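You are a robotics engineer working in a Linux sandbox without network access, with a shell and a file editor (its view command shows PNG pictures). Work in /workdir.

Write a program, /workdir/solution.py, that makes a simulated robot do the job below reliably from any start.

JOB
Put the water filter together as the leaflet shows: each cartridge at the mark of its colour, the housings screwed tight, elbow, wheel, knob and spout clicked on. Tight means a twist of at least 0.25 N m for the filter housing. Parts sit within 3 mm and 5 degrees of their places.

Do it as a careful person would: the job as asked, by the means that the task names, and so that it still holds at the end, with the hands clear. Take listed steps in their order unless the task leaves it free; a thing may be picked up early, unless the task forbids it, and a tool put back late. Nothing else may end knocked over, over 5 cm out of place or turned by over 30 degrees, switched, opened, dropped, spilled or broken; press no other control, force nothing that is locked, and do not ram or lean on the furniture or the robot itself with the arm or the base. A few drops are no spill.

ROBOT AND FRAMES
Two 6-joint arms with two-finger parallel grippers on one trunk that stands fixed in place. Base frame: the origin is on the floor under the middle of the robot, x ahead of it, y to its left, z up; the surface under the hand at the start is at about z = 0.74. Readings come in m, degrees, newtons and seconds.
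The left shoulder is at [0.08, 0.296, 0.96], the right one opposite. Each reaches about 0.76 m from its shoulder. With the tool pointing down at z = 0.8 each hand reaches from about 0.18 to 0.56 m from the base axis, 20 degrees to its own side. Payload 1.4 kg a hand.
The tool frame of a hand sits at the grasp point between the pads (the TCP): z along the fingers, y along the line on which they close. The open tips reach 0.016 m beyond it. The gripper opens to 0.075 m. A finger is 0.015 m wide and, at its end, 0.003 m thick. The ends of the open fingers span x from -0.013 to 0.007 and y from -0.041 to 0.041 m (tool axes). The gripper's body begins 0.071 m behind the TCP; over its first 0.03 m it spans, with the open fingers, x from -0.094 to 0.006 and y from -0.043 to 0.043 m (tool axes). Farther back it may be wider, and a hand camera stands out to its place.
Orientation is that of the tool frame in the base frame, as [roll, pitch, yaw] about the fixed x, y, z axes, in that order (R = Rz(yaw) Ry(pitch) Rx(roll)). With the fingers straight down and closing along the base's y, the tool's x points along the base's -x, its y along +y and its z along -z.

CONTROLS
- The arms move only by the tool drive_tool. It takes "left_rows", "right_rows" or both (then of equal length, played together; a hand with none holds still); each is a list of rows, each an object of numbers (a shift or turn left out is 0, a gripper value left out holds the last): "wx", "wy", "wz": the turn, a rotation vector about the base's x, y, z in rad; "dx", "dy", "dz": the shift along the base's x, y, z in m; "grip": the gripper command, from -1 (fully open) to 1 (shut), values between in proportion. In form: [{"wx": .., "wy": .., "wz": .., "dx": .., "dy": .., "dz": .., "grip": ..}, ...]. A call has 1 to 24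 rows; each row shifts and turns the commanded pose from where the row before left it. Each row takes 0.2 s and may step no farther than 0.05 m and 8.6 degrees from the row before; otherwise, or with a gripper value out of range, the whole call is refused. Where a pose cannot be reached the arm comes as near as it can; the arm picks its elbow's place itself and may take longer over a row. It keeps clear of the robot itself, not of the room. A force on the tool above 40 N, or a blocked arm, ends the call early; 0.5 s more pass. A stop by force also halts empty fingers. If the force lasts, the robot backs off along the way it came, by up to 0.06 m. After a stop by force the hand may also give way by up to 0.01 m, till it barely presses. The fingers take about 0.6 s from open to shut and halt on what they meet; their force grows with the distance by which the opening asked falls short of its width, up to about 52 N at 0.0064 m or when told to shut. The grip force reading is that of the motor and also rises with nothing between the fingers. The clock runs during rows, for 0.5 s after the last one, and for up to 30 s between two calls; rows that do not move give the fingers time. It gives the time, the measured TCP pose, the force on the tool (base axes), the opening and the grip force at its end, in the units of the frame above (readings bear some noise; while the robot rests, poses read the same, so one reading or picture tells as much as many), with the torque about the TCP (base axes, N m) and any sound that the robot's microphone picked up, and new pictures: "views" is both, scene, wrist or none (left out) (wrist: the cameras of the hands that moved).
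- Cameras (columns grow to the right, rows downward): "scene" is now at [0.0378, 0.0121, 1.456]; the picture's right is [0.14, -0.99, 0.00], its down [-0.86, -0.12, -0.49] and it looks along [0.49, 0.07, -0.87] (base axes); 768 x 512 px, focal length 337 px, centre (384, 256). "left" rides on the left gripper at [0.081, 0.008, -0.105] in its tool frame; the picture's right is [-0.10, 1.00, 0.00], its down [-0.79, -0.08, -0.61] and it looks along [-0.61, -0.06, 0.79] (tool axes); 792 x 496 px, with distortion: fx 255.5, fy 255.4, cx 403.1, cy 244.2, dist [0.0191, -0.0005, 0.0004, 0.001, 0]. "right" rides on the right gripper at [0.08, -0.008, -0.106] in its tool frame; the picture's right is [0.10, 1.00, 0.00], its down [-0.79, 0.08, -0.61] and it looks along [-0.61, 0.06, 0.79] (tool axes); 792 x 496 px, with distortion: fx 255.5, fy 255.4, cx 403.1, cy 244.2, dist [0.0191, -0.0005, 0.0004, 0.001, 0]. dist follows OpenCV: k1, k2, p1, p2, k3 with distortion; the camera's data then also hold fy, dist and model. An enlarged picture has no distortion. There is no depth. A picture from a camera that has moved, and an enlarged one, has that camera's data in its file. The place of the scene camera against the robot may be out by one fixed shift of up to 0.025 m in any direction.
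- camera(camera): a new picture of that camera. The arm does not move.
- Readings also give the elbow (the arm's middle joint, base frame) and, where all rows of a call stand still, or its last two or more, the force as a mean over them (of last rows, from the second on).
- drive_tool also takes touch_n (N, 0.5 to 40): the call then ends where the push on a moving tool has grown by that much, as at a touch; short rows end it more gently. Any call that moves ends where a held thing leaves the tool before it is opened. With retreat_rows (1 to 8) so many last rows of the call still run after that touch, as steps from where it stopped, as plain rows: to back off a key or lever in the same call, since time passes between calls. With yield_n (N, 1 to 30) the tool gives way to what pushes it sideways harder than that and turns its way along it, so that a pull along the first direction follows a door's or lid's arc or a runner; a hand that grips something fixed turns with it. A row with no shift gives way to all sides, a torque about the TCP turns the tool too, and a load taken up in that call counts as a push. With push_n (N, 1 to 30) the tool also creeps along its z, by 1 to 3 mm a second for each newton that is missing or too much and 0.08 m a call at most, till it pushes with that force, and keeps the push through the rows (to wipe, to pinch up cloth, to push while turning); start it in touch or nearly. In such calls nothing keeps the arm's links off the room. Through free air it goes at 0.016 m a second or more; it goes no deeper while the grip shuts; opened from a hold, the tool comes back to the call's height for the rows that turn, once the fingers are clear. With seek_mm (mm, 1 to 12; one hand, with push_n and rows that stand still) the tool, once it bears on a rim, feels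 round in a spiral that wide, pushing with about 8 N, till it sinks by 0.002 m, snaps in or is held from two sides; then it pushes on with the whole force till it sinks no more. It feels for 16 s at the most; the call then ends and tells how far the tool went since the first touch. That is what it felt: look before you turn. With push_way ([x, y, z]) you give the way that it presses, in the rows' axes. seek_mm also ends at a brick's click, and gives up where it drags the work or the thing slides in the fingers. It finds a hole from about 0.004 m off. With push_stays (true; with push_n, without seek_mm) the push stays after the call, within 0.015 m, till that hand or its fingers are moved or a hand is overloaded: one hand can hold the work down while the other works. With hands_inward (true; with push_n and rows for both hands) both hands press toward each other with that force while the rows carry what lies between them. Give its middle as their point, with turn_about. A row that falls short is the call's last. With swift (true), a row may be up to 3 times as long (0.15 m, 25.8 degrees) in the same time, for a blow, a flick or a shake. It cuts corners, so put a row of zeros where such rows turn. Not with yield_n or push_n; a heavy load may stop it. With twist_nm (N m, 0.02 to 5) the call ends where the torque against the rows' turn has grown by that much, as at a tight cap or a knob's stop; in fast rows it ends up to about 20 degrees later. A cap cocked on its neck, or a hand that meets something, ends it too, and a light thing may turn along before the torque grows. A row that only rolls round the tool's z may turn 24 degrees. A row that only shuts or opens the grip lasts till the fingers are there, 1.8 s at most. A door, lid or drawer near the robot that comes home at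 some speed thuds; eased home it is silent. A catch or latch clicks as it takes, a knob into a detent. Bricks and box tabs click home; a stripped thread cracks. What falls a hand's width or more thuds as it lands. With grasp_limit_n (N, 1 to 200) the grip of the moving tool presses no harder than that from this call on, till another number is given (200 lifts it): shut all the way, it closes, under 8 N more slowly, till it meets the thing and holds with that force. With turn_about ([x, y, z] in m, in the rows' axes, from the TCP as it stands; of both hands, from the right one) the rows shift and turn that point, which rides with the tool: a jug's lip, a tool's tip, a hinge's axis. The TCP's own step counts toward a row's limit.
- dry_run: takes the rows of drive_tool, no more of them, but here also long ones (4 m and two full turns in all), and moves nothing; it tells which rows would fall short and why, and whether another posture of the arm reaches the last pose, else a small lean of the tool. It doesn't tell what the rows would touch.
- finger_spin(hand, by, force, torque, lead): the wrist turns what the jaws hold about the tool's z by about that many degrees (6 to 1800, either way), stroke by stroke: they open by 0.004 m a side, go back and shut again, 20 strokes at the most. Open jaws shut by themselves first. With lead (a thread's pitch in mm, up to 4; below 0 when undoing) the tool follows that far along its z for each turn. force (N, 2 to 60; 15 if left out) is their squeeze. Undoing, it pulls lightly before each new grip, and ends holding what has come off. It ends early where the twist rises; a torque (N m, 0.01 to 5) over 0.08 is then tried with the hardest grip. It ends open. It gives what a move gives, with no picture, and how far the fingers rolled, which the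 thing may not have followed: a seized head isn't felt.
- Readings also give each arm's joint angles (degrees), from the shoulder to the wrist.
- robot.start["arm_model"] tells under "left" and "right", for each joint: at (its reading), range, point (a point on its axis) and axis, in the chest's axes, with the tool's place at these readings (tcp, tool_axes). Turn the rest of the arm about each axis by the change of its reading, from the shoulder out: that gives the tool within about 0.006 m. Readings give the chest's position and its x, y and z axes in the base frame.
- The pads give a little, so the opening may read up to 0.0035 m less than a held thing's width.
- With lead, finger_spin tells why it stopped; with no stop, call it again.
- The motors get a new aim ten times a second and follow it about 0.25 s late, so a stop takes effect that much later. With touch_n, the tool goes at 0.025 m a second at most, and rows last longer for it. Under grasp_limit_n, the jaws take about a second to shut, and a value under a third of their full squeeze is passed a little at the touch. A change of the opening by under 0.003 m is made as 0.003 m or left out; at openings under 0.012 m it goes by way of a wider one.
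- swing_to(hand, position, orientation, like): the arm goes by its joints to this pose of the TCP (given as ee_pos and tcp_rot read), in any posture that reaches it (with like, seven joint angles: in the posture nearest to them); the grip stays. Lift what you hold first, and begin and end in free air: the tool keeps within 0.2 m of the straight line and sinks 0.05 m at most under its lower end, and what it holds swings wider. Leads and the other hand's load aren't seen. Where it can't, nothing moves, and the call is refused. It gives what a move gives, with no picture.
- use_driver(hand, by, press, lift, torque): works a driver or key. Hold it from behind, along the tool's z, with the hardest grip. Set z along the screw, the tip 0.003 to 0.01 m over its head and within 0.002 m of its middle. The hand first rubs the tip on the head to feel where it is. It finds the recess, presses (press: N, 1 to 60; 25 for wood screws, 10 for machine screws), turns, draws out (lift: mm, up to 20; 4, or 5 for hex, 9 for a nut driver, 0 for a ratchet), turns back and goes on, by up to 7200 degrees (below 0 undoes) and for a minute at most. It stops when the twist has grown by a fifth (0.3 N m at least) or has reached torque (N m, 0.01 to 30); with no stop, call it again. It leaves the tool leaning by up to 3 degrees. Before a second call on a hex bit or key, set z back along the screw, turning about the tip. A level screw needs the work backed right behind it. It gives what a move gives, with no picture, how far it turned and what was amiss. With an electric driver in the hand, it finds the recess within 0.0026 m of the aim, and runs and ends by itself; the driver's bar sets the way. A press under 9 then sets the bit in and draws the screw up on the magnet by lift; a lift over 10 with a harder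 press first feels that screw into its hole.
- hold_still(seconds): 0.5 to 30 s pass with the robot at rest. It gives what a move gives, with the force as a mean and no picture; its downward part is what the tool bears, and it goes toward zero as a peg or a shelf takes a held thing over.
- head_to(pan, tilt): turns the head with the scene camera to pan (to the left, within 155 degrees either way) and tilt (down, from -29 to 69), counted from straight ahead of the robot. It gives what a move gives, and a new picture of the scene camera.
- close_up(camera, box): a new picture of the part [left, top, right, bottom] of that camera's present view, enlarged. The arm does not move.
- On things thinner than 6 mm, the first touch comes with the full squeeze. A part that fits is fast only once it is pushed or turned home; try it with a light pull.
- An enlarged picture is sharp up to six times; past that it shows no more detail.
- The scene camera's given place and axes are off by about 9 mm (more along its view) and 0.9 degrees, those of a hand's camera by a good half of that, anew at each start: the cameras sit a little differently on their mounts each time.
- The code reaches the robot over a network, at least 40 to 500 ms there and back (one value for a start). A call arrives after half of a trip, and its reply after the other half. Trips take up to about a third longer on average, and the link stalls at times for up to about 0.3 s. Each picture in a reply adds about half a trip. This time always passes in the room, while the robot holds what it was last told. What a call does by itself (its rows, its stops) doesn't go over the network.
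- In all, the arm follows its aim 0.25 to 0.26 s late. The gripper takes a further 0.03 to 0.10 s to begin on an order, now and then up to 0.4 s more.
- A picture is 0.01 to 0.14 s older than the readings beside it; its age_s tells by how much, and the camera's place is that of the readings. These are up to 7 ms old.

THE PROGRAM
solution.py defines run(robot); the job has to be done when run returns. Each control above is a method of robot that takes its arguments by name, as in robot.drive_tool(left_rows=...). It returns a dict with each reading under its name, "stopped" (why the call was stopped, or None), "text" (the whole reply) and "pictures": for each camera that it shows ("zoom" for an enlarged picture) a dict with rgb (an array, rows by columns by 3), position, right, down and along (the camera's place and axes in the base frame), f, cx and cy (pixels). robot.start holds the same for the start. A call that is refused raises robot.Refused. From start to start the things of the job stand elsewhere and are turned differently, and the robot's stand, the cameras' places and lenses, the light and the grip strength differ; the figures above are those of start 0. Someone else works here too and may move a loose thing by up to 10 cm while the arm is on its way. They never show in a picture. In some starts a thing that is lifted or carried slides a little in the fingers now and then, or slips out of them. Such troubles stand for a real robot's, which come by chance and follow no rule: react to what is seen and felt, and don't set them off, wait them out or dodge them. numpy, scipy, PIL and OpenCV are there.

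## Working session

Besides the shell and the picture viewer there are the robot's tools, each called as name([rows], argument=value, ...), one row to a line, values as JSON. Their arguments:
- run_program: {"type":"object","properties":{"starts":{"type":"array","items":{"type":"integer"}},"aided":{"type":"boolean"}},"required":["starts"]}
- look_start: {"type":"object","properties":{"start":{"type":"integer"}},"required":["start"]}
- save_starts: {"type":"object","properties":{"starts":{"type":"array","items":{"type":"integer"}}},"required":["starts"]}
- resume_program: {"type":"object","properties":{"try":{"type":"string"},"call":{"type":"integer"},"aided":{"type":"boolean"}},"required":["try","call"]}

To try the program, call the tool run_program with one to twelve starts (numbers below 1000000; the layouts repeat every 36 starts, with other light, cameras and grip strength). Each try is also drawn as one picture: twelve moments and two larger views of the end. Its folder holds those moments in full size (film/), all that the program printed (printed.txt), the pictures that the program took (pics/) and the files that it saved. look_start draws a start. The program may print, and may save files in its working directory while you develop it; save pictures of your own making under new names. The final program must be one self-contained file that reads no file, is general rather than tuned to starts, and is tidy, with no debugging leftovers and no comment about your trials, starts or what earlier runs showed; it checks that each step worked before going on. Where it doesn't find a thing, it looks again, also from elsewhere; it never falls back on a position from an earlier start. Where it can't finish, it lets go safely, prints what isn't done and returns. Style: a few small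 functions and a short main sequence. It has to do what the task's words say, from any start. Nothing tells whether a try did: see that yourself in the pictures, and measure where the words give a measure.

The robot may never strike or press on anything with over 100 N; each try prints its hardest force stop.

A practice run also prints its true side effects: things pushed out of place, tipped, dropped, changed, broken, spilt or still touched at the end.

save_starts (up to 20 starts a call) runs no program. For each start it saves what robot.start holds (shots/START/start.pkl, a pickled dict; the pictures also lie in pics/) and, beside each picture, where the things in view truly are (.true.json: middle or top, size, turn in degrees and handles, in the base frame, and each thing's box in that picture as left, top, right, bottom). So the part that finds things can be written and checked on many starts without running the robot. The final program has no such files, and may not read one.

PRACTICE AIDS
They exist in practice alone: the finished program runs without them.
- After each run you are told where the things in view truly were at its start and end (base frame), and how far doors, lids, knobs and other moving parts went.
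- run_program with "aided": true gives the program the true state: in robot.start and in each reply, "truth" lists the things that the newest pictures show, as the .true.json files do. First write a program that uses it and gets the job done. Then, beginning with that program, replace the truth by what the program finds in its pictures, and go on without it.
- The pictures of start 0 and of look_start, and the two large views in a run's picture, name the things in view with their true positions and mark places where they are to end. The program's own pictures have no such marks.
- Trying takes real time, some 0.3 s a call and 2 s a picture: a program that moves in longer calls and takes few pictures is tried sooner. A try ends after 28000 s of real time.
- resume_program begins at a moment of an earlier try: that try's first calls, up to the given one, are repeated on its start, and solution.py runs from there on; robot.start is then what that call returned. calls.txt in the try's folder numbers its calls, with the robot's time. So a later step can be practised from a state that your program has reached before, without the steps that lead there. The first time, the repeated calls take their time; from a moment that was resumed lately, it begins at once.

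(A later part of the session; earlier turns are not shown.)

```bash
cd /workdir && cat src/geom.py src/parts.py
```

```text
import copy
import itertools
import math
from functools import partial

import cv2
import numpy as np
from scipy.optimize import least_squares
from scipy.spatial import ConvexHull
from scipy.spatial.transform import Rotation

# ---------------------------------------------------------------- geometry (most of it also takes stacks)

UP = np.array([0.0, 0.0, 1.0])
MM, DEG = 0.001, math.pi / 180
TABLE = 0.74
inv = np.linalg.inv


def norm(v):
    return np.linalg.norm(v, axis=-1)


def unit(v):
    v = np.asarray(v, float)
    return v / (norm(v)[..., None] + 1e-12)


def about(axis, angle):
    angle, i, j = np.asarray(angle, float), (axis + 1) % 3, (axis + 2) % 3
    R = np.zeros(angle.shape + (3, 3))
    R[..., axis, axis] = 1
    R[..., i, i] = R[..., j, j] = np.cos(angle)
    R[..., j, i], R[..., i, j] = np.sin(angle), -np.sin(angle)
    return R


rx, ry, rz = (partial(about, axis) for axis in range(3))


def rot(w):
    return cv2.Rodrigues(np.asarray(w, float))[0]


def rotvec(R):
    return Rotation.from_matrix(R).as_rotvec()


def pose(R=np.eye(3), p=(0, 0, 0)):
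    p = np.asarray(p, float)
    T = np.zeros(np.broadcast_shapes(R.shape[:-2], p.shape[:-1]) + (4, 4))
    T[..., :3, :3], T[..., :3, 3], T[..., 3, 3] = R, p, 1
    return T


def shift(x, y, z):
    """A shift given in mm."""
    return pose(p=np.array([x, y, z]) * MM)


def raised(T, height):
    return pose(p=UP * height) @ T


def apply(T, points):
    points = np.asarray(points, float)
    return points @ T[..., :3, :3].swapaxes(-1, -2) + (T[..., :3, 3] if points.ndim == 1 else T[..., None, :3, 3])


def nudged(T, step, pivot):
    """T shifted by step[:3] and turned by step[3:] about the pivot."""
    R = rot(step[3:])
    return pose(R, pivot + step[:3] - R @ pivot) @ T


def step_between(A, B, pivot):
    """The step with which nudged() takes A to B."""
    D = B @ inv(A)
    moved = np.einsum("...ij,...j->...i", D[..., :3, :3], pivot) + D[..., :3, 3]
    return np.concatenate([moved - pivot, rotvec(D[..., :3, :3])], -1)


def wrap(a):
    return (a + math.pi) % (2 * math.pi) - math.pi


def bearing(v):
    return np.arctan2(v[..., 1], v[..., 0])


def angle_between(a, b):
    return math.atan2(norm(np.cross(a, b)), np.dot(a, b))


def turn_onto(a, b):
    """The shortest rotation that takes direction a to direction b."""
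    return rot(unit(np.cross(a, b) + 1e-9) * angle_between(a, b))


def circle(count):
    return np.arange(count) * 2 * math.pi / count


def tool_axes(heading, lean=0.0):
    """Fingers down and closing level, their tips leaning towards the heading, away from the camera."""
    return rz(heading) @ ry(-np.asarray(lean)) @ np.diag([-1.0, 1.0, -1.0])


# ---------------------------------------------------------------- arm kinematics

SIDE = {"left": 1, "right": -1}
FOOT = {hand: np.array([0.06, 0.3 * side, 0.96]) for hand, side in SIDE.items()}
UPPER, FORE, FORE_BEND = 0.264, math.hypot(0.245, 0.06), math.atan2(0.06, 0.245)
WRIST, HAND = 0.074, np.array([0.044, 0.0, 0.1663])
TOOL0 = np.array([[0.0, 0, 1], [0, 1, 0], [-1, 0, 0]])
Q_LOW = np.radians([-140, -88, 2, -88, -88, -118])
Q_HIGH = np.radians([140, 118, 175, 88, 88, 118])


def forward(hand, q):
    """The tool's pose, and a point and the axis of each joint."""
    q = np.moveaxis(q, -1, 0)
    A = rz(q[0])
    shoulder = FOOT[hand] + 0.02 * A[..., 0]
    elbow = shoulder + UPPER * (A @ ry(q[1]))[..., 2]
    B = A @ ry(q[1] + q[2] - math.pi / 2)
    wrist = elbow + B @ [0.245, 0, 0.06]
    C = B @ ry(q[3])
    cross = wrist + WRIST * C[..., 0]
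    R = C @ rz(q[4]) @ rx(q[5]) @ TOOL0
    points = np.stack([shoulder - 0.02 * A[..., 0], shoulder, elbow, wrist, cross, cross], -2)
    axes = np.stack([A[..., 2], A[..., 1], A[..., 1], A[..., 1], C[..., 2], R[..., 2]], -2)
    return pose(R, cross + R @ HAND), points, axes


def inverse(hand, T):
    """Joint angles for a tool pose, elbow up; beyond the arm's length the elbow comes out straight."""
    R = T[..., :3, :3]
    w = T[..., :3, 3] - R @ HAND - FOOT[hand]
    heading = bearing(w)
    M = rz(-heading) @ R @ TOOL0.T
    pitch = np.arctan2(-M[..., 2, 0], M[..., 0, 0])
    r = norm(w[..., :2]) - 0.02 - WRIST * np.cos(pitch)
    z = w[..., 2] + WRIST * np.sin(pitch)
    bend = np.arccos(((r * r + z * z - UPPER ** 2 - FORE ** 2) / (2 * UPPER * FORE)).clip(-1, 1))
    shoulder = np.arctan2(r, z) - np.arctan2(FORE * np.sin(bend), UPPER + FORE * np.cos(bend))
    elbow = bend + FORE_BEND
    return np.stack([heading, shoulder, elbow, wrap(pitch - shoulder - elbow + math.pi / 2),
                     np.arcsin(M[..., 1, 0].clip(-1, 1)), np.arctan2(-M[..., 1, 2], M[..., 1, 1])], -1)


def margin(q):
    """How far (rad) the nearest joint is from its stop, or the elbow from straight."""
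    return np.minimum(np.minimum(q - Q_LOW, Q_HIGH - q).min(-1), (q[..., 2] - FORE_BEND) * 0.5 - 0.12)


def torques(hand, q, force, point):
    """The joint torques that exert a force at a point of the tool."""
    T, points, axes = forward(hand, q)
    return (np.cross(apply(T, point)[..., None, :] - points, force) * axes).sum(-1)


def pose_of(reading, hand):
    R = Rotation.from_euler("xyz", reading[hand + "_tcp_rot"], degrees=True).as_matrix()
    return pose(R, reading[hand + "_ee_pos"])


# ---------------------------------------------------------------- the kit (sizes in mm, z up as mounted)

DECK = 35
NECKS = (-100, -15, 70)
# Colours are lightness, red less green and blue less green, in logs and counted from the table's.
WHITE, BLACK, GREY, WOOD = (0.45, 0.13, -0.11), (-1.1, 0.08, -0.05), (-0.1, 0.12, -0.07), (-0.2, 0.37, -0.41)
LEAF, NAVY, SCARLET, LEMON = (-0.5, -0.41, -0.46), (-0.65, -0.14, 0.23), (-0.46, 0.75, -0.34), (-0.15, 0.33, -1.2)
UPRIGHT, INVERTED, ON_SIDE, ON_OTHER_SIDE = rx(np.radians([0, 180, 90, -90]))


class Kind:
    """A sort of thing: its shape, its colour at some dots, the ways it can lie and the ways to hold it."""

    def __init__(self, name, shape, colour, dots, lies=(UPRIGHT,), grips=(), round_=False, blanks=np.zeros((0, 3))):
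        self.name, self.shape, self.colour, self.round = name, shape, np.array(colour), round_
        self.dots, self.blanks, self.corners = np.array(dots) * MM, np.array(blanks) * MM, shape.corners()
        self.middle = (self.corners.min(0) + self.corners.max(0)) / 2
        self.radius = norm(self.corners - self.middle).max()
        self.lies = [pose(R, np.r_[-(R @ self.middle)[:2], -(self.corners @ R[2]).min()]) for R in lies]
        self.grips = list(grips)

    def yaws(self, lie, count):
        return pose(rz(circle(1 if self.round and abs(lie[2, 2]) > 0.9 else count)))


class Grip:
    """A way to hold: the pads' point `pad` lies at `at`, the tool's axes are R, and the jaws close to `width`."""

    def __init__(self, at, R, pad, width, cost=0.0, play=18):
        self.T = shift(*at) @ pose(R) @ shift(-pad[0], 0, -pad[1])
        self.width, self.opening, self.cost = width * MM, min(75, width + play) * MM, cost
        self.at, self.pad = np.array(at) * MM, np.array([pad[0], 0, pad[1]]) * MM


def grips(at, pad, width, leans, headings=(0,), **more):
    return [Grip(at, tool_axes(h * DEG, lean * DEG), pad, width, **more) for h in headings for lean in leans]


def hoop(radius, *heights):
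    return np.vstack([rz(circle(8))[..., 0] * radius + z * UP for z in heights])


def base_kind():
    shape = Shape(box((-198, 198), (-58, 58), (2, DECK - 2))).frame((0, 0, DECK - 5), (195, 55), 2, LIGHT, 1, 5)
    for x, y, r, h in [(x, 0, 5.7, 24) for x in NECKS] + [(-170, 28, 4.8, 14), (-170, -28, 2.8, 8), (160, -28, 3.8, 12)]:
        at = shift(x, y, DECK)
        shape.lathe([(0, 0), (r, 0), (r, h - 1.2), (r - 1.2, h), (0, h)], DARK, at).solids.append(Tube(0, h - 1, r, at=at))
    for x in NECKS:
        at = shift(x, 0, DECK)
        shape.lathe([(23, 16), (20.3, 16), (20.3, 0)], LIGHT, at, {1: LIGHT}).solids.append(Tube(-2, 16, 23, 20.3, at))
        shape.frame((x, -46, DECK + 0.2), (17, 7), 1, DARK)
    at = shift(160, 30, DECK)
    shape.lathe([(12, 0), (12, 22), (8, 22), (7, 21)], ANY, at, {1: ANY, 2: ANY}).solids.append(Tube(-2, 22, 12, at=at))
    dots = np.r_[lattice((-190, -140, -57, 28, 120, 188), (-48, 0, 48), DECK)]
    blanks = np.r_[lattice((-222, 222), (-40, 0, 40), DECK), lattice((-150, -50, 50, 150), (-90, 90), DECK / 2)]
    return Kind("base", shape, WHITE, dots, blanks=blanks)


def leaflet_kind():
    def on_sheet(xs, heights):
        return lattice(xs, 0, heights) @ rx(30 * DEG)

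    shape = Shape(Block(np.r_[lattice((-212, 212), (1, 200), 0), on_sheet((-212, 212), 300) + (0, 1, 0)]))
    shape.line((-200, 0, 0), (200, 0, 0), -UP, LIGHT)
    for side in (-1, 1):
        shape.line(*on_sheet(210 * side, (10, 150)), (side, 0, 0), LIGHT)
    dots = np.r_[on_sheet(np.linspace(-200, 200, 9), 9), on_sheet((-200, 200), (45, 90, 130))]
    blanks = np.r_[lattice(np.linspace(-200, 200, 7), -16, 0), on_sheet((-226, 226), (10, 50, 90))]
    return Kind("leaflet", shape, WHITE, dots, blanks=blanks)


def rest_kind():
    shape = Shape(box((-135, 135), (-22, 22), (0, 4)), *[box((-135, 135), ys, (0, 13.9)) for ys in ((-15, -9), (9, 15))])
    shape.frame((0, 0, 4), (135, 22), 3, YELLOW, 1).frame((0, 0, 0), (135, 22), 3, YELLOW, -1)
    return Kind("seal rest", shape, WOOD, lattice((-128, -90, -45, 0, 45, 90, 128), (-12, 0, 12), 14),
                blanks=lattice((-148, 148), (-15, 15), 5))


def block_kind():
    shape = Shape(Tube(0, 33, 40)).lathe([(0, 0), (40, 0), (40, 33), (0, 33)], YELLOW, creases={2: ANY})
    return Kind("spout block", shape, WOOD, np.r_[hoop(33, 33), hoop(40, 15)], round_=True)


def ring_kind():
    shape = Shape(Tube(0, 3.5, 29.3, 25.3)).lathe([(25.3, 3.5), (25.3, 0), (29.5, 0), (29.5, 3.5), (25.3, 3.5), (25.3, 0)], RED)
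    ways = [way for y in (27.4, -27.4) for pad, cost in (((2.5, 12), 0), ((3, 14.8), 1))
            for way in grips((0, y, 2), pad, 4, range(0, 51, 10), cost=cost, play=9)]
    return Kind("ring", shape, SCARLET, hoop(27.4, 3.5), grips=ways, round_=True)


def cartridge_kind(name, colour, cue):
    profile = [(6, 10), (6, 2), (8, 0), (18.5, 0), (18.5, 6), (17.9, 6), (17.9, 84), (18.5, 84), (18.5, 90), (8, 90), (6, 88), (6, 80)]
    shape = Shape(Tube(0, 90, 18, 8)).lathe(profile, cue, creases={1: ANY, 10: LIGHT}, skip=(4, 5, 6, 7))
    ways = grips((0, 0, 68), (-3, 0), 36, range(-60, 76, 15))
    return Kind(name, shape, colour, np.r_[hoop(18, 10, 45, 80), hoop(13, 0, 90)], (UPRIGHT, ON_SIDE), ways, True)


def housing_kind():
    shape = Shape(Tube(0, 16, 28.7, 24), Tube(16, 97, 27.7, 24), Tube(94, 98, 27), Tube(98, 118.5, 18.3))
    shape.lathe([(26.8, 2), (26.8, 0), (28.9, 0), (28.9, 15.8)], BLUE).band(28.9, 15.8, -1, BLUE)
    shape.lathe([(28.8, 15.8), (27.7, 94.1)], ANY).band(27.7, 94.1, 1, BLUE)
    shape.lathe([(27.7, 94.1), (27.7, 97.5), (26.2, 99.2), (18.6, 99.2), (18.6, 117.5), (17, 119.3), (0, 119.3)], BLUE)
    ways = [way for lean in range(-90, 91, 15) for way in grips((0, 0, 76), (-3, 0), 56, [lean], cost=max(0, lean - 60) / 25)]
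    return Kind("housing", shape, NAVY, np.r_[hoop(28, 8, 97), hoop(18.5, 110), hoop(10, 120)], (UPRIGHT, ON_SIDE, INVERTED), ways, True)


def dial_kind(name, colour, cue, r, h, pads):
    shape = Shape(Tube(0, h - 0.5, r)).lathe([(0, 0), (r, 0), (r, h - 1.4), (r - 1.2, h), (0, h)], cue, creases={3: ANY})
    ways = [way for z, pad, cost in pads for way in grips((0, 0, z), pad, 2 * r, range(-60, 91, 10), cost=cost)]
    return Kind(name, shape, colour, np.r_[hoop(0.7 * r, 0, h), hoop(r, h / 2)], (UPRIGHT, INVERTED, ON_SIDE), ways, True)


def elbow_kind():
    at = shift(0, 0, 25) @ pose(ry(math.pi / 2))
    shape = Shape(Tube(0, 33, 9.5, 6.4), Tube(12, 33, 9.5), Tube(0, 20, 8, at=at), Tube(20, 24, 6.4, at=at))
    shape.lathe([(5.1, 10), (5.1, 1.4), (6.4, 0), (9.5, 0), (9.5, 32.2), (7.7, 34), (0, 34)], ANY, creases={1: ANY, 3: ANY})
    shape.lathe([(8, 6), (8, 20), (6.4, 20), (6.4, 24), (3.4, 24), (3.4, 22)], ANY, at, {4: LIGHT})
    ways = grips((7.25, 0, 25), (1, 10), 33.5, (-90, -75, -60, -42, -30, -15, 0, 15, 30, 45, 55, 62, 75, 90), (90, -90))
    ways += grips((2, 0, 24), (-2, 4), 19, range(-60, 61, 15), (0, 180))
    ways += [Grip((0, 0, 17), lie.T @ tool_axes(h * DEG, lean * DEG), (2, 11), 34)
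             for lie in (ON_SIDE, ON_OTHER_SIDE) for h in (0, 180) for lean in (0, 15, 30, 45)]
    dots = np.r_[hoop(9.5, 4, 17, 30), apply(at, hoop(8, 12, 19) * MM) / MM]
    return Kind("elbow", shape, GREY, dots, (ON_SIDE, ON_OTHER_SIDE, UPRIGHT), ways)


def spout_kind():
    shape = Shape(Tube(0, 40, 6), Tube(40, 66, 9), Tube(66, 126, 4))
    shape.lathe([(0, 0), (6, 0), (6, 40), (9, 40), (9, 66), (4, 70), (4, 126)], ANY, skip=(5,))
    arch = [np.array([40 - 40 * math.cos(a), 0, 126 + 40 * math.sin(a)]) for a in np.radians(range(0, 181, 30))]
    arch.append(np.array([80, 0, 110]))
    for a, b in zip(arch, arch[1:]):
        at = pose(turn_onto(UP, b - a), a * MM)
        shape.lathe([(4, 0), (4, norm(b - a))], ANY, at).solids.append(Tube(0, norm(b - a), 4, at=at))
    shape.lathe([(0, 0), (4, 0), (4, 2)], ANY, shift(*arch[-1]))
    ways = grips((0, 0, 54), (-3, 3), 18, (-30, -15, 50, 60, 75), range(0, 360, 15))
    ways += grips((0, 0, 54), (0, 10), 18, (60, 68, 75, 90), (90, -90), cost=0.3)
    ways += grips((0, 0, 88), (-3, 3), 8, (72, 85), range(0, 360, 15), cost=1)
    ways += grips((0, 0, 88), (0, 10), 8, (72, 85), (90, -90), cost=1.3)
    return Kind("spout", shape, GREY, np.r_[hoop(9, 50, 60), hoop(4, 85, 110), arch + lattice(0, 4.5, 0), arch - lattice(0, 4.5, 0)], (ON_SIDE, ON_OTHER_SIDE), ways)


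BASE, LEAFLET, REST, BLOCK = base_kind(), leaflet_kind(), rest_kind(), block_kind()
RING, HOUSING, ELBOW, SPOUT = ring_kind(), housing_kind(), elbow_kind(), spout_kind()
CARTRIDGES = [cartridge_kind("white cartridge", WHITE, ANY), cartridge_kind("black cartridge", BLACK, DARK),
              cartridge_kind("green cartridge", LEAF, GREEN)]
WHEEL = dial_kind("wheel", LEMON, YELLOW, 13.7, 13, [(8, (2, 12), 0)])
KNOB = dial_kind("knob", BLACK, DARK, 14.7, 22, [(13, (0, 8), 0), (15, (1, 10), 0.3)])
# Ways to hold a part that stands on its seat, in order to turn it there.
HANDLES = {HOUSING: grips((0, 0, 113.5), (0, 8), 37.4, (20, 30, 40, 50), range(0, 360, 15), play=15),
           SPOUT: SPOUT.grips + grips((80, 0, 119), (0, 8), 8, (30, 45, 60, 75), range(0, 360, 15), cost=0.3)}
# Ways to press a part home, where not all will do; a ring is pushed down by a fingertip on either side of its neck.
PRESSES = {SPOUT: [way for way in SPOUT.grips if way.width > 0.01],
           RING: [way for turn in range(-45, 46, 15)
                  for way in grips((0, 0, 4.5), (0, 16), 51, (0, 15, 30), (turn, turn + 180), cost=abs(turn) / 15, play=0)]}


def finger_shape(width):
    """The fingers' edges as the hand's camera sees them, in the tool's frame."""
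    shape = Shape()
    for side in (1, -1):
        back = [(6.2, side * (width / 2 + t), z) for z, t in zip((9, 2, -8, -16, -26, -36, -46), (3.7, 5.1, 6.6, 9.1, 13.4, 17.6, 21.8))]
        face = [(x, side * (width / 2 - 0.8 - x * 0.058), z) for x, z in ((-2, 13.2), (-6, 11.9), (-11, 7.8), (-17, 3.7), (-25, -5.2), (-35, -16.9))]
        for chain, out in ((back, side), (face, -side)):
            for a, b in zip(chain, chain[1:]):
                shape.line(a, b, (0, out, 0), DARK)
        shape.line((6.2, side * (width / 2 + 0.4), 15.2), (6.2, side * (width / 2 + 2), 15.2), (1, 0, 1), DARK)
    return shape


# A finger in sections from tip to root: z, the x where it ends on its far side, and its thickness.
FINGER = [(16, 0, 3), (9, -11, 4), (-8, -28, 7), (-28, -46, 14.5), (-48, -62, 23)]
PALM = Shape(box((-85, -3), (-43, 43), (-85, -65)), box((-92, -73), (-18, 18), (-115, -85)),
             Tube(-195, -85, 29, at=shift(-44, 0, 0)), box((-20, 55), (-14, 14), (-130, -112)))


def jaws_shape(width):
    shape = Shape()
    for side in (1, -1):
        rings = [[(x, side * (width / 2 + y), z) for x, y in ((6.5, -0.5), (6.5, t + 0.5), (far, -0.5), (far, t * 0.7))]
                 for z, far, t in FINGER]
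        shape.solids += [Block(a + b) for a, b in zip(rings, rings[1:])]
        shape.solids.append(box((-94, 6), (side * width / 2, side * (width / 2 + 26)), (-65, -48)))
    return shape


def hand_probes():
    """Balls that wrap the hand: place, side of the finger that each rides on, and radius."""
    balls = []
    for side in (1, -1):
        for z in (16, 12, 6, -1, -8, -18, -28, -38, -48):
            far, t = [np.interp(-z, *np.array(FINGER)[:, [0, k]].T * [[-1], [1]]) for k in (1, 2)]
            for x in np.linspace(6.2, far, 2 + int(-far / 14)):
                balls += [(x, side * y, z, side, max(0, -z * 0.04)) for y in (0, t * (1 - 0.3 * (6.2 - x) / (6.2 - far)))]
        balls += [(x, side * y, -58, side, 8) for x in np.linspace(-87, -1, 8) for y in (7, 17)]
    balls += [(x, y, -76, 0, 12) for x in np.linspace(-80, -8, 5) for y in np.linspace(-32, 32, 5)]
    balls += [(-44, 0, z, 0, 33) for z in (-110, -140, -170)] + [(-80, 0, -100, 0, 23)]
    balls += [(x, 0, -121, 0, 12) for x in (0, 20, 40, 60)] + [(88, y, -117, 0, 20) for y in (-7, 7)]
    balls = np.array(balls, float)
    return balls[:, :3] * MM, balls[:, 3], balls[:, 4] * MM


PROBES, PROBE_SIDES, PROBE_RADII = hand_probes()
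```

```bash
cd /workdir && cat src/arm.py src/plan.py
```

```text
# ---------------------------------------------------------------- the arms and cameras

ROW_KEYS = ("dx", "dy", "dz", "wx", "wy", "wz")
OPEN = 0.075
STIFFNESS = np.array([80.0, 80, 80, 10, 10, 10])
# What an arm's model may be out by: joint zeros, sag, the foot's pose and the camera's pose.
ARM_DOUBT = np.r_[np.array([1, 1.2, 1.2, 3.5, 3.5, 3.5]) * DEG, np.array([0.15, 0.2, 1, 1.2]) * DEG,
                  [15 * MM] * 3, [0.7 * DEG] * 3, [5 * MM] * 3, [0.5 * DEG] * 3]


class Setback(Exception):
    """A step has gone wrong, and may be tried again."""


class Eye:
    """A camera; its pose is known once the robot has been calibrated."""

    def __init__(self, cell, name):
        self.cell, self.name, self.picture = cell, name, cell.robot.start["pictures"][name]

    def lens(self):
        return Lens(self.picture, self.camera())

    def whole(self):
        return View(self.cell.robot.camera(camera=self.name)["pictures"][self.name], self.camera(), self.screens())

    def zoom(self, points, border, detail=0.3 * MM):
        """An enlarged view of the points and a border round them, with no finer pixels there than `detail`."""
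        lens = self.lens()
        uv = lens.pixels(np.vstack([points + border * way for way in (*lens.T[:3, :2].T, *-lens.T[:3, :2].T)])).clip(0, lens.size)
        finest = detail * lens.f[0] / norm(np.mean(points, 0) - lens.eye)
        size = lens.size * np.clip(max(finest, (np.ptp(uv, axis=0) / lens.size).max()), 1 / 6, 1)
        low = ((uv.min(0) + uv.max(0) - size) / 2).clip(0, lens.size - size)
        if size[0] > 0.85 * lens.size[0]:
            return self.whole()
        reply = self.cell.robot.close_up(camera=self.name, box=[int(v) for v in (*low, *(low + size))])
        return View(reply["pictures"]["zoom"], lens.T, self.screens())

    def screens(self):
        return [body for arm in self.cell.arms for body in arm.bodies()]


class Head(Eye):
    def __init__(self, cell):
        super().__init__(cell, "scene")
        self.mount, self.level_known = np.eye(4), False

    def turn(self, pan, tilt):
        self.picture = self.cell.robot.head_to(pan=pan, tilt=tilt)["pictures"]["scene"]

    def camera(self):
        return camera_pose(self.picture) @ self.mount

    def level(self, X):
        """Corrects the camera's pose so that X, as seen by it, stands level on the table; gives X corrected."""
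        C = self.camera()
        fix = nudged(np.eye(4), np.r_[0, 0, 0, rotvec(turn_onto(X[:3, 2], UP))], C[:3, 3])
        fix = raised(fix, TABLE - (fix @ X)[2, 3])
        self.mount, self.level_known = self.mount @ inv(C) @ fix @ C, True
        return fix @ X


class Arm(Eye):
    """An arm with its hand and camera. Joint angles are those read; poses are the true ones."""

    def __init__(self, cell, hand):
        super().__init__(cell, hand)
        self.errors, self.sightings, self.held, self.way, self.heard = np.zeros(len(ARM_DOUBT)), [], None, None, ""
        self.note(cell.robot.start)
        self.aim = self.q
        self.mount = inv(pose_of(cell.robot.start, hand)) @ camera_pose(self.picture)

    def note(self, reply):
        self.q = inverse(self.name, pose_of(reply, self.name))
        self.width, self.squeeze = reply[self.name + "_gripper_width"], reply[self.name + "_gripper_force"]
        self.force, self.torque = np.array(reply[self.name + "_ft_force"]), np.array(reply[self.name + "_ft_torque"])

    def sag(self, q, errors):
        weight = torques(self.name, q, -10 * UP, [-0.044, 0, -0.11])
        return errors[:6] + weight * np.r_[0, errors[6:10], 0]

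    def foot(self, errors):
        return nudged(np.eye(4), errors[10:16], FOOT[self.name])

    def tool(self, q=None, errors=None):
        q, errors = self.q if q is None else q, self.errors if errors is None else errors
        return self.foot(errors) @ forward(self.name, q + self.sag(q, errors))[0]

    def camera(self, q=None, errors=None):
        errors = self.errors if errors is None else errors
        return self.tool(q, errors) @ nudged(self.mount, errors[16:], self.mount[:3, 3])

    def joints(self, T):
        true = inverse(self.name, inv(self.foot(self.errors)) @ T)
        return true - self.sag(true - self.sag(true, self.errors), self.errors)

    def links(self, q):
        """The elbow, wrist and cross joints."""
        return apply(self.foot(self.errors), forward(self.name, q + self.errors[:6])[1][..., 2:5, :])

    def balls(self, q, opening):
        """Balls that wrap the hand, the wrist and the forearm: places and radii."""
        hand = apply(self.tool(q), PROBES + np.multiply.outer(opening, np.outer(PROBE_SIDES, [0, 0.5, 0])))
        mix = np.array([(0.8, 0.2, 0), (0.6, 0.4, 0), (0.4, 0.6, 0), (0.2, 0.8, 0), (0, 1, 0), (0, 0.5, 0.5), (0, 0, 1)])
        return np.concatenate([hand, mix @ self.links(q)], -2), np.r_[PROBE_RADII, [0.055] * 7]

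    def bodies(self):
        T, (elbow, wrist, cross) = self.tool(), self.links(self.q)
        limbs = [Tube(-30, norm(b - a) / MM + 30, r, at=pose(turn_onto(UP, b - a), a))
                 for a, b, r in ((FOOT[self.name], elbow, 60), (elbow, wrist, 50), (wrist, cross, 45))]
        return [(jaws_shape(self.width / MM), T), (PALM, T), (Shape(*limbs), np.eye(4))]

    def sight(self, fit, X, camera, floor, fingers=False):
        """Refines the arm's model by a fit of a thing whose pose X is known."""
        whiten = inv(np.linalg.cholesky(fit.covariance + floor @ floor.T))
        self.sightings.append((self.q, X @ inv(fit.X) @ camera, fit.pivot, whiten, fingers))
        q, seen, pivot, whiten, fingers = map(np.array, zip(*self.sightings))

        def misfit(x):
            errors = x * ARM_DOUBT
            frame = np.where(fingers[:, None, None], inv(self.tool(q, errors)), np.eye(4))
            steps = step_between(seen, frame @ self.camera(q, errors), pivot)
            return np.r_[x, np.einsum("nij,nj->ni", whiten, steps).ravel()]

        self.errors = least_squares(misfit, self.errors / ARM_DOUBT, ftol=1e-4).x * ARM_DOUBT

    def drive(self, path, free=True, grip=None, **guard):
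        """Plays joint angles as rows, and gives whether the guard stopped them.

        In free air, the next rows make up for most of what these fell short.
        """
        for first in range(0, len(path), 24):
            T = forward(self.name, np.vstack([self.aim, path[first:first + 24]]))[0]
            rows = [dict(zip(ROW_KEYS, map(float, step))) for step in step_between(T[:-1], T[1:], T[:-1, :3, 3])]
            if grip is not None:
                rows[0]["grip"] = float(1 - 2 * min(grip, OPEN) / OPEN)
            reply = self.cell.robot.drive_tool(**{self.name + "_rows": rows}, **guard)
            for arm in self.cell.arms:
                arm.note(reply)
            self.aim = self.q if reply["stopped"] else path[first:first + 24][-1]
            self.heard += reply.get("heard") or ""
            if reply["stopped"] and not guard:
                raise Setback(f"the {self.name} arm was stopped: {reply['stopped']}")
            if reply["stopped"]:
                return True
        if free:
            self.aim = self.aim + 0.6 * (self.q - self.aim)
        return False

    def follow(self, path, pace=1.0, **options):
        """Goes smoothly through a dense path of joint angles; pace 1 is the fastest."""
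        path = path + np.outer(np.linspace(1, 0, len(path)), self.aim - path[0])
        T = forward(self.name, path)[0]
        step = step_between(T[:-1], T[1:], T[:-1, :3, 3])
        effort = np.max([norm(step[:, :3]) / 0.045, norm(step[:, 3:]) / 0.135, np.abs(np.diff(path, axis=0)).max(1) / 0.18], 0)
        gone = np.r_[0, np.cumsum(effort / pace + 1e-9)]
        t = np.linspace(0, 1, 2 + int(1.35 * gone[-1]))[1:]
        t = gone[-1] * (t + 0.65 * t * (1 - t) * (2 * t - 1))
        return self.drive(np.array([np.interp(t, gone, column) for column in path.T]).T, **options)

    def line(self, A, B, count=12):
        step = step_between(A, B, A[:3, 3])
        return self.joints(np.array([nudged(A, step * t, A[:3, 3]) for t in np.linspace(0, 1, count)]))

    def glide(self, T, pace=0.25, **options):
        path = self.line(self.tool(), T)
        if margin(path).min() < -0.03:
            raise Setback(f"the {self.name} arm cannot reach there")
        return self.follow(path, pace, **options)

    def settle(self, T, point, within=0.8 * MM, tries=5, upright=1.0):
        """Brings a point of the tool to where it is at pose T; the joints' friction leaves a new error each time."""
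        for _ in range(tries):
            if norm(apply(self.tool() - T, point) * (1, 1, upright)) < within:
                break
            self.glide(T)

    def press(self, T, point, force):
        """Aims so far beyond pose T that the soft joints exert the force there, at a point of the tool."""
        q = self.joints(T)
        self.follow(through(self.aim, q + torques(self.name, q, force, point) / STIFFNESS), 0.4, free=False)

    def jaws(self, opening):
        self.drive(self.aim[None], False, opening)


# ---------------------------------------------------------------- planning

REGRIP, SLACK = 3.0, 0.008
LEEWAY = 2 * MM + 0.06 * norm(PROBES - (0.003, 0, 0.016))
TRUNK = Shape(box((-300, 165), (-425, 425), (0, 895)), box((-90, 50), (-70, 70), (895, 1600))), np.eye(4)


def clearance(arm, q, opening, bodies, load=None):
    """For each posture, how far the arm and the points that it carries stay from the bodies and the table."""
    points, radii = arm.balls(q, opening)
    if load is not None:
        points, radii = np.concatenate([points, apply(arm.tool(q), load)], -2), np.r_[radii, np.zeros(len(load))]
    return (np.minimum(gaps(bodies, points), points[..., 2] - TABLE) - radii).min(-1)


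def load_of(arm):
    return None if arm.held is None else apply(arm.held.local, arm.held.kind.corners)


def obstacles(arm, *without):
    return arm.cell.bodies(arm.held, *without) + arm.cell.other(arm).bodies() + [TRUNK]


def through(*stops):
    """A dense path through the given joint angles."""
    legs = [np.linspace(a, b, 2 + int(np.abs(b - a).max() / 0.035))[1:] for a, b in zip(stops, stops[1:])]
    return np.vstack([stops[0], *legs])


def route(arm, goal, bodies):
    """A path of joint angles to the goal that keeps the arm and its load clear of the bodies."""
    room = partial(clearance, arm, opening=arm.width, bodies=bodies, load=load_of(arm))
    ends = np.array([arm.q, goal])
    near = room(ends) - 1.5 * MM

    def lifted(q, height):
        T = arm.tool(q)
        inward = unit((FOOT[arm.name] - T[:3, 3]) * [1, 1, 0])
        return arm.joints(pose(p=height * (UP + 0.5 * inward)) @ T)

    rng = np.random.default_rng(0)
    detours = [[]] + [[lifted(arm.q, a), lifted(goal, b)] for h in (0.03, 0.06, 0.1, 0.16) for a, b in ((h, 0), (0, h), (h, h))]
    for _ in range(120):
        a, b = [lifted(q, h) for q, h in zip(ends, rng.uniform(0, 0.15, 2))]
        detours.append([a, (a + b) / 2 + rng.normal(size=6) * 0.3 - [0, 0.3, 0, 0, 0, 0], b])
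    for wanted in (0.025, 0.01):
        for vias in detours:
            path = through(arm.q, *vias, goal)
            if margin(path).min() >= min(0, margin(ends).min()) - 0.01:
                tool = arm.tool(path)[:, :3, 3]
                needed = np.min([gap + 0.2 * norm(tool - end) for gap, end in zip(near, tool[[0, -1]])], 0).clip(max=wanted)
                if (room(path) >= needed).all():
                    return path
    raise Setback(f"no free way for the {arm.name} arm")


def travel(arm, T, *extra):
    goal = arm.joints(T)
    if np.abs(goal - arm.q).max() > 1.5 * DEG:
        arm.follow(route(arm, goal, obstacles(arm) + list(extra)), 0.8)


def park(arm, *extra):
    """Moves an arm to its side, out of the head camera's view."""
    side = SIDE[arm.name]
    travel(arm, pose(tool_axes(1.4 * side), (0.12, 0.58 * side, 1.0)), *extra)


def lookouts(arm, points, count, rng):
    """Postures, as unlike as can be, from which the hand's camera sees the points from well clear of everything."""
    n, middle = 3000, points.mean(0)
    heading = bearing(middle - FOOT[arm.name]) + rng.uniform(-0.7, 0.7, n)
    R = tool_axes(heading, rng.uniform(0.1, 1.0, n)) @ rz(rng.uniform(-0.5, 0.5, n))
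    q = arm.joints(pose(R, middle * [1, 1, 0] + rng.uniform((-0.25, -0.25, 0.88), (0.05, 0.25, 1.02), (n, 3))))
    q = q[margin(q) > 0.2]
    C = arm.camera(q)
    seen = np.array([Lens(arm.picture, T).shows(points, 50).mean() for T in C])
    q = q[(seen > 0.75) & (norm(C[:, :3, 3] - middle) < 0.36)][:250]
    q = q[clearance(arm, q, OPEN, obstacles(arm)) > 0.045]
    chosen = list(q[np.argsort(norm(q - q.mean(0)))[:1]]) if len(q) else []
    while 0 < len(chosen) < count:
        chosen.append(q[norm(q[:, None] - chosen).min(1).argmax()])
    return chosen


def above(T, far=0.085):
    """A pose on the way to T, from above and behind."""
    return pose(p=far * unit(UP - T[..., :3, 2])) @ T


def stances(arm, thing, X, ways, rise, slack=OPEN, spin=True):
    """For each pose X of a thing and each way to hold it: how awkward that is, and the tool's pose."""
    spins = pose(rz(circle(24 if thing.kind.round and spin else 1)))
    T = X[:, None, None] @ spins @ np.array([way.T for way in ways])[:, None]
    cost = np.full(T.shape[:3], np.inf)
    at = np.nonzero((T[..., 2, 2] < 0.1) & (np.abs(T[..., 2, 1]) < 0.55) & (margin(inverse(arm.name, T)) > -0.05))
    q = arm.joints(np.stack([T[at], above(T[at], 0.03), above(T[at]), raised(T[at], rise)], 1))
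    room = margin(q).min(1)
    at, q, room = tuple(index[room > 0.05] for index in at), q[room > 0.05], room[room > 0.05]
    opening = np.array([min(way.opening, way.width + slack) for way in ways])[at[1]]
    points, radii = arm.balls(q, opening[:, None])
    own = gaps([(thing.kind.shape, np.eye(4))], apply(inv(X)[at[0], None], points[:, :3]))
    gap = np.minimum(gaps(arm.cell.bodies(thing) + [TRUNK], points), points[..., 2] - TABLE)
    gap[:, :3] = np.minimum(gap[:, :3], own + 3 * MM)
    tightness = (np.r_[LEEWAY, [0.012] * 7] / (gap - radii).clip(1e-5)).max((1, 2))
    cost[at] = np.where(tightness < 3, tightness ** 2 + 0.1 / room + 3 * T[at][:, 2, 1] ** 2 + 0.3 * np.abs(q[:, 0, 4:]).sum(1), np.inf)
    best = cost.argmin(2)[..., None]
    return np.take_along_axis(cost, best, 2)[..., 0] + [way.cost for way in ways], np.take_along_axis(T, best[..., None, None], 2)[:, :, 0]


def free_places(cell, thing):
    """Poses in which a thing could be put down between the arms, clear of everything."""
    kind = thing.kind
    spots = lattice(np.arange(0.26, 0.6, 0.02), np.arange(-0.5, 0.5, 0.02), TABLE)
    room = np.minimum(gaps(cell.bodies(thing), spots + UP * 0.005, 0.15), inside(cell.outline, spots))
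    chosen = []
    for i in np.argsort(norm(spots - (0.35, 0, TABLE)) * 0.1 - room.clip(max=kind.radius + 0.05)):
        if room[i] > 0.6 * kind.radius + 0.02 and all(norm(spots[i] - spot) > 0.075 for spot in chosen) and len(chosen) < 24:
            chosen.append(spots[i])
    X = (pose(p=chosen)[:, None] @ np.vstack([kind.yaws(lie, 12) @ lie for lie in kind.lies if lie[2, 2] > -0.9])).reshape(-1, 4, 4)
    corners = apply(X, kind.corners)
    return X[np.minimum(gaps(cell.bodies(thing), corners), inside(cell.outline, corners)).min(1) > 0.015]


def swivels(thing, seat):
    """The angles by which a thing can stand turned on its seat and from there be turned back past its neighbours."""
    if thing.kind is not SPOUT:
        return np.zeros(1)
    cell, angles = thing.cell, np.radians(np.outer((1, -1), np.arange(15, 271, 15)))
    room = gaps(cell.bodies(thing, cell.base), apply(cell.base.X @ seat @ pose(rz(angles)), thing.kind.corners)).min(-1)
    return np.r_[0, angles[np.cumprod(room > 0.012, 1) > 0]]


class Plan:
    """The least awkward way to bring a thing to its seat, putting it down and taking it anew where that helps."""

    def __init__(self, thing, seat, rise):
        self.cell, self.thing, self.rise, angles = thing.cell, thing, rise, swivels(thing, seat)
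        self.seats, self.turning = self.cell.base.X @ seat @ pose(rz(angles)), (angles != 0) * REGRIP + np.abs(angles)
        self.places, self.rest = np.zeros((0, 4, 4)), np.zeros(0)

    def widen(self):
        """Adds the places on the table, each with the cost of the rest of the way from there."""
        ways, arms = self.thing.kind.grips, self.cell.arms
        seating = {arm: self.seating(arm, ways)[0].min(0) for arm in arms}
        self.places = free_places(self.cell, self.thing)
        self.handling = {arm: stances(arm, self.thing, self.places, ways, 0.04)[0] for arm in arms}
        self.rest = np.full(len(self.places), np.inf)
        for _ in range(3):
            self.rest = REGRIP + np.min([(self.handling[arm] + self.onward(arm, seating[arm])).min(1) for arm in arms], 0)

    def seating(self, arm, ways):
        cost, T = stances(arm, self.thing, self.seats, ways, self.rise, SLACK)
        return cost + self.turning[:, None], T

    def onward(self, arm, seating):
        """For each way to hold, the cost of the rest of the way."""
        return np.minimum(seating, (self.handling[arm] + self.rest[:, None]).min(0)) if len(self.places) else seating

    def take(self):
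        """The arm, the way to hold and the tool's pose with which to pick the thing up."""
        ways, options = self.thing.kind.grips, []
        for arm in self.cell.arms:
            cost, T = stances(arm, self.thing, self.thing.X[None], ways, 0.05)
            options += zip(cost[0] + self.onward(arm, self.seating(arm, ways)[0].min(0)), [arm] * len(ways), ways, T[0])
        cost, *choice = min(options, key=lambda option: option[0])
        if cost > 2.5 * REGRIP and not len(self.places):
            self.widen()
            return self.take() if len(self.places) else choice
        if cost == np.inf:
            raise Setback(f"the {self.thing.kind.name} is out of reach")
        return choice

    def bring(self, arm):
        """Whether the thing, as it is held, goes to its seat now, and its pose there or at a place on the table."""
        way = copy.copy(arm.way)
        way.T = inv(self.thing.local)
        cost, T = self.seating(arm, [way])
        if cost.min() == np.inf and not len(self.places):
            self.widen()
        if len(self.places):
            more = stances(arm, self.thing, self.places, [way], 0.04)
            cost, T = np.r_[cost, more[0] + self.rest[:, None]], np.r_[T, more[1]]
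        if cost.min() == np.inf:
            raise Setback(f"there is nowhere to take the {self.thing.kind.name}")
        return cost.argmin() < len(self.seats), T[cost.argmin(), 0] @ self.thing.local


def best_hold(thing, ways, spin=True):
    """The arm and the way to hold that get at a thing on its seat most easily."""
    options = []
    for arm in thing.cell.arms:
        cost, T = stances(arm, thing, thing.X[None], ways, 0, spin=spin)
        options += zip(cost[0], [arm] * len(ways), ways, T[0])
    cost, arm, way, T = min(options, key=lambda option: option[0])
    if cost == np.inf:
        raise Setback(f"no hand gets at the {thing.kind.name}")
    thing.put(T @ inv(way.T), thing.carrier)
    return arm, way


def stroke(thing, ways, angle):
    """The arm and the way to hold that turn a thing on its seat furthest towards the angle, and how far that is."""
    angles, options = np.linspace(0, angle, 2 + int(abs(angle) / (15 * DEG))), []
    for arm in thing.cell.arms:
        cost = np.maximum.accumulate(stances(arm, thing, thing.X @ pose(rz(angles)), ways, 0, spin=False)[0])
        merits = (3 * np.abs(angles) + REGRIP * (angles == angle))[:, None] - cost
        i, j = np.unravel_index(merits[1:].argmax(), merits[1:].shape)
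        options.append((merits[i + 1, j], arm, ways[j], angles[i + 1]))
    best, *choice = max(options, key=lambda option: option[0])
    if best == -np.inf:
        raise Setback(f"no hand gets at the {thing.kind.name}")
    return choice
```

```bash
cd /workdir && cat src/survey.py
```

```text
# ---------------------------------------------------------------- finding things

TINT = np.array([[1 / 3, 1, 0], [1 / 3, -1, -1], [1 / 3, 0, 1]], np.float32)


class Thing:
    """One thing of the kit. Its pose counts from its carrier: the base, the arm that holds it, or nothing."""

    def __init__(self, cell, kind):
        self.cell, self.kind = cell, kind
        self.forget()

    def forget(self):
        self.carrier, self.local, self.fast = None, None, False

    @property
    def X(self):
        return self.frame() @ self.local

    def frame(self):
        return np.eye(4) if self.carrier is None else self.carrier.tool() if isinstance(self.carrier, Arm) else self.carrier.X

    def put(self, X, carrier=None):
        self.carrier = carrier
        self.local = inv(self.frame()) @ X

    @property
    def middle(self):
        return apply(self.X, self.kind.middle)

    @property
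    def body(self):
        return self.kind.shape, self.X


def tints(view):
    """Each pixel's colour as counted from the table's."""
    spots = lattice(np.arange(0.24, 0.76, 0.02), np.arange(-0.56, 0.57, 0.02), TABLE)
    colours = sample(view.log, view.pixels(spots[view.shows(spots)])[None])[0]
    blueness = colours[:, 2] - colours[:, 0]
    table = np.median(colours[blueness >= np.percentile(blueness, 55)], 0)
    return (view.log - table) @ TINT


def likeness(tint, colour):
    """From 0 to 1, how near tints come to a colour."""
    tolerance = np.r_[0.33, [0.025 + 0.22 * norm(colour[1:])] * 2] + [0, 0.03, 0.03] * np.array(colour[0] < -0.8)
    return np.exp(-0.5 * (((tint - colour) / tolerance) ** 2).sum(-1)).astype(np.float32)


def table_top(view):
    """The table's outline, as far as the view shows it."""
    spots = np.stack(np.meshgrid(np.arange(0.05, 1.0, 0.01), np.arange(-0.9, 0.9, 0.01), TABLE, indexing="ij"), -1)[:, :, 0]
    tint = sample(tints(view), view.pixels(spots))
    plain = (np.abs(tint) < (0.5, 0.05, 0.05)).all(-1) & view.shows(spots)
    plain = cv2.morphologyEx(plain.astype(np.uint8), cv2.MORPH_OPEN, np.ones((3, 3)))
    _, labels, stats, _ = cv2.connectedComponentsWithStats(plain)
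    return ConvexHull(spots[(plain > 0) & (stats[labels, cv2.CC_STAT_AREA] > 150)][:, :2]).equations


def inside(outline, points):
    """How far points lie inside an outline."""
    return -(points[..., :2] @ outline[:, :2].T + outline[:, 2]).max(-1)


def proposals(kind, view, spots, known):
    """Poses on the spots, likeliest first, at which the view has the kind's colour outside the known bodies."""
    like = likeness(tints(view), kind.colour)
    for shape, X in known:
        for solid in shape.solids:
            cv2.fillConvexPoly(like, cv2.convexHull(view.pixels(apply(X, solid.corners)).round().astype(np.int32)), 0)
    like = cv2.GaussianBlur(like, (0, 0), 0.8)
    near = cv2.dilate(like, np.ones((5, 5)))
    scores, poses = [], []
    for lie in kind.lies:
        for turned in kind.yaws(lie, 24 if kind.radius < 0.12 else 60) @ lie:
            dots, blanks = apply(turned, kind.dots), apply(turned, kind.blanks)
            dots = dots[~hidden([(kind.shape, turned)], dots, view.eye - spots.mean(0))]
            if len(dots) < 0.2 * len(kind.dots):
                continue
            at = spots[sample(near, view.pixels((spots + dots[len(dots) // 2])[:, None]))[:, 0] > 0.15][:30000]
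            if len(at):
                values = sample(like, view.pixels(at[:, None] + np.r_[dots, blanks]))
                score = values[:, :len(dots)].mean(1) - values[:, len(dots):].sum(1) / max(1, len(blanks))
                best = np.argsort(-score)[:60]
                scores += list(score[best])
                poses += list(pose(p=at[best]) @ turned)
    order = np.argsort(scores)[::-1]
    return [poses[i] for i in order if scores[i] > max(0.12, 0.3 * scores[order[0]])]


def clusters(kind, poses, count):
    """Up to so many groups of poses; those of a group lie at one place, and differ clearly from each other."""
    groups, axes = [], [2] if kind.round else [0, 2]
    for X in poses:
        group = next((g for g in groups if norm(apply(X - g[0], kind.middle)) < 0.9 * kind.radius + 5 * MM), None)
        if group is None and len(groups) < count:
            groups.append([X])
        elif group:
            alike = [Y for Y in group if norm(X[2, :3] - Y[2, :3]) < 0.5 and abs(X[2, 3] - Y[2, 3]) < 8 * MM]
            if len(alike) < (8 if kind in (ELBOW, SPOUT) else 4) and all(norm((X - Y)[:3, axes].T).max() > 0.4 for Y in alike):
                group.append(X)
    return groups


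class Cell:
    """The robot, and what it knows of the things on the table."""

    def __init__(self, robot):
        self.robot, self.arms, self.outline = robot, [], None
        self.arms, self.head = [Arm(self, hand) for hand in SIDE], Head(self)
        new = partial(Thing, self)
        self.base, self.leaflet, self.rest, self.block, self.wheel, self.knob, self.elbow, self.spout = map(
            new, (BASE, LEAFLET, REST, BLOCK, WHEEL, KNOB, ELBOW, SPOUT))
        self.rings, self.cartridges, self.housings = [list(map(new, kinds)) for kinds in ([RING] * 3, CARTRIDGES, [HOUSING] * 3)]
        self.things = [self.base, self.leaflet, self.rest, self.block, *self.rings, *self.housings, *self.cartridges,
                       self.wheel, self.knob, self.spout, self.elbow]

    def other(self, arm):
        return self.arms[arm is self.arms[0]]

    def bodies(self, *without):
        return [thing.body for thing in self.things if thing.local is not None and thing not in without
                and (thing.carrier is not self.base or self.base.local is not None)]

    def fit(self, thing, guess, views, spread, pivot=None):
        """Fits a thing in views in which other things may hide it."""
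        others = self.bodies(thing) if thing is not self.leaflet else []
        pivot = apply(guess, thing.kind.middle) if pivot is None else pivot
        return Fit(thing.kind.shape, guess, [view.behind(others) for view in views], pivot, spread)

    def spots(self, thing):
        """The places where a thing may be: on the table, or on top of something."""
        step = 0.008 if thing.kind.radius > 0.12 else 0.006
        spots = lattice(np.arange(0.1, 0.95, step), np.arange(-0.8, 0.8, step), TABLE)
        spots = spots[inside(self.outline, spots) > 0]
        for under, half, height in ((self.rest, (0.14, 0.03), 14), (self.base, (0.2, 0.06), DECK)):
            if under.local is not None and thing.kind.grips:
                spots[(np.abs(apply(inv(under.X), spots)[:, :2]) < half).all(1), 2] += height * MM
        return spots

    def find(self, thing, eye, view):
        """Looks for a thing in a view and checks each likely place in an enlarged one."""
        kind, best = thing.kind, None
        known = [] if kind is RING else [body for body in self.bodies(thing) if body[0] is not BASE.shape or kind.colour[2] > -0.2]
        known += [ring.body for ring in self.rings if ring.local is not None and kind is RING]
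        groups = clusters(kind, proposals(kind, view, self.spots(thing), known + view.screens), 5)
        spread = doubt((6, 6, 1.5), (1, 1, 6)) if kind.radius < 0.12 else doubt((12, 12, 1.5), (0.5, 0.5, 3))
        if kind is BASE:
            groups = [g[:3] + [X @ pose(rz(math.pi)) for X in g[:3]] for g in groups]
            spread = spread if self.head.level_known else doubt(12, (1, 1, 3))
        if kind is SPOUT and self.block.local is not None:
            groups.insert(0, in_block(self.block, 24))
        for group in groups:
            close = eye.zoom(np.vstack([apply(X, kind.corners) for X in group]), 0.02)
            fit = max((self.fit(thing, X, [close], spread) for X in group), key=merit)
            best = fit if best is None or merit(fit) > merit(best) else best
            if merit(best) > 0.7:
                break
        if best is not None and merit(best) > 0.5:
            thing.put(best.X)
        return best


def in_block(block, count):
    """The spout's poses in its block, where it leans towards its outlet."""
    return list(pose(p=block.X[:3, 3]) @ pose(rz(circle(count))) @ shift(-1.3, 0, 4) @ pose(ry(4 * DEG)))


def merit(fit):
    return fit.share * min(1, fit.count / 60) + 1e-4 * fit.count
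```

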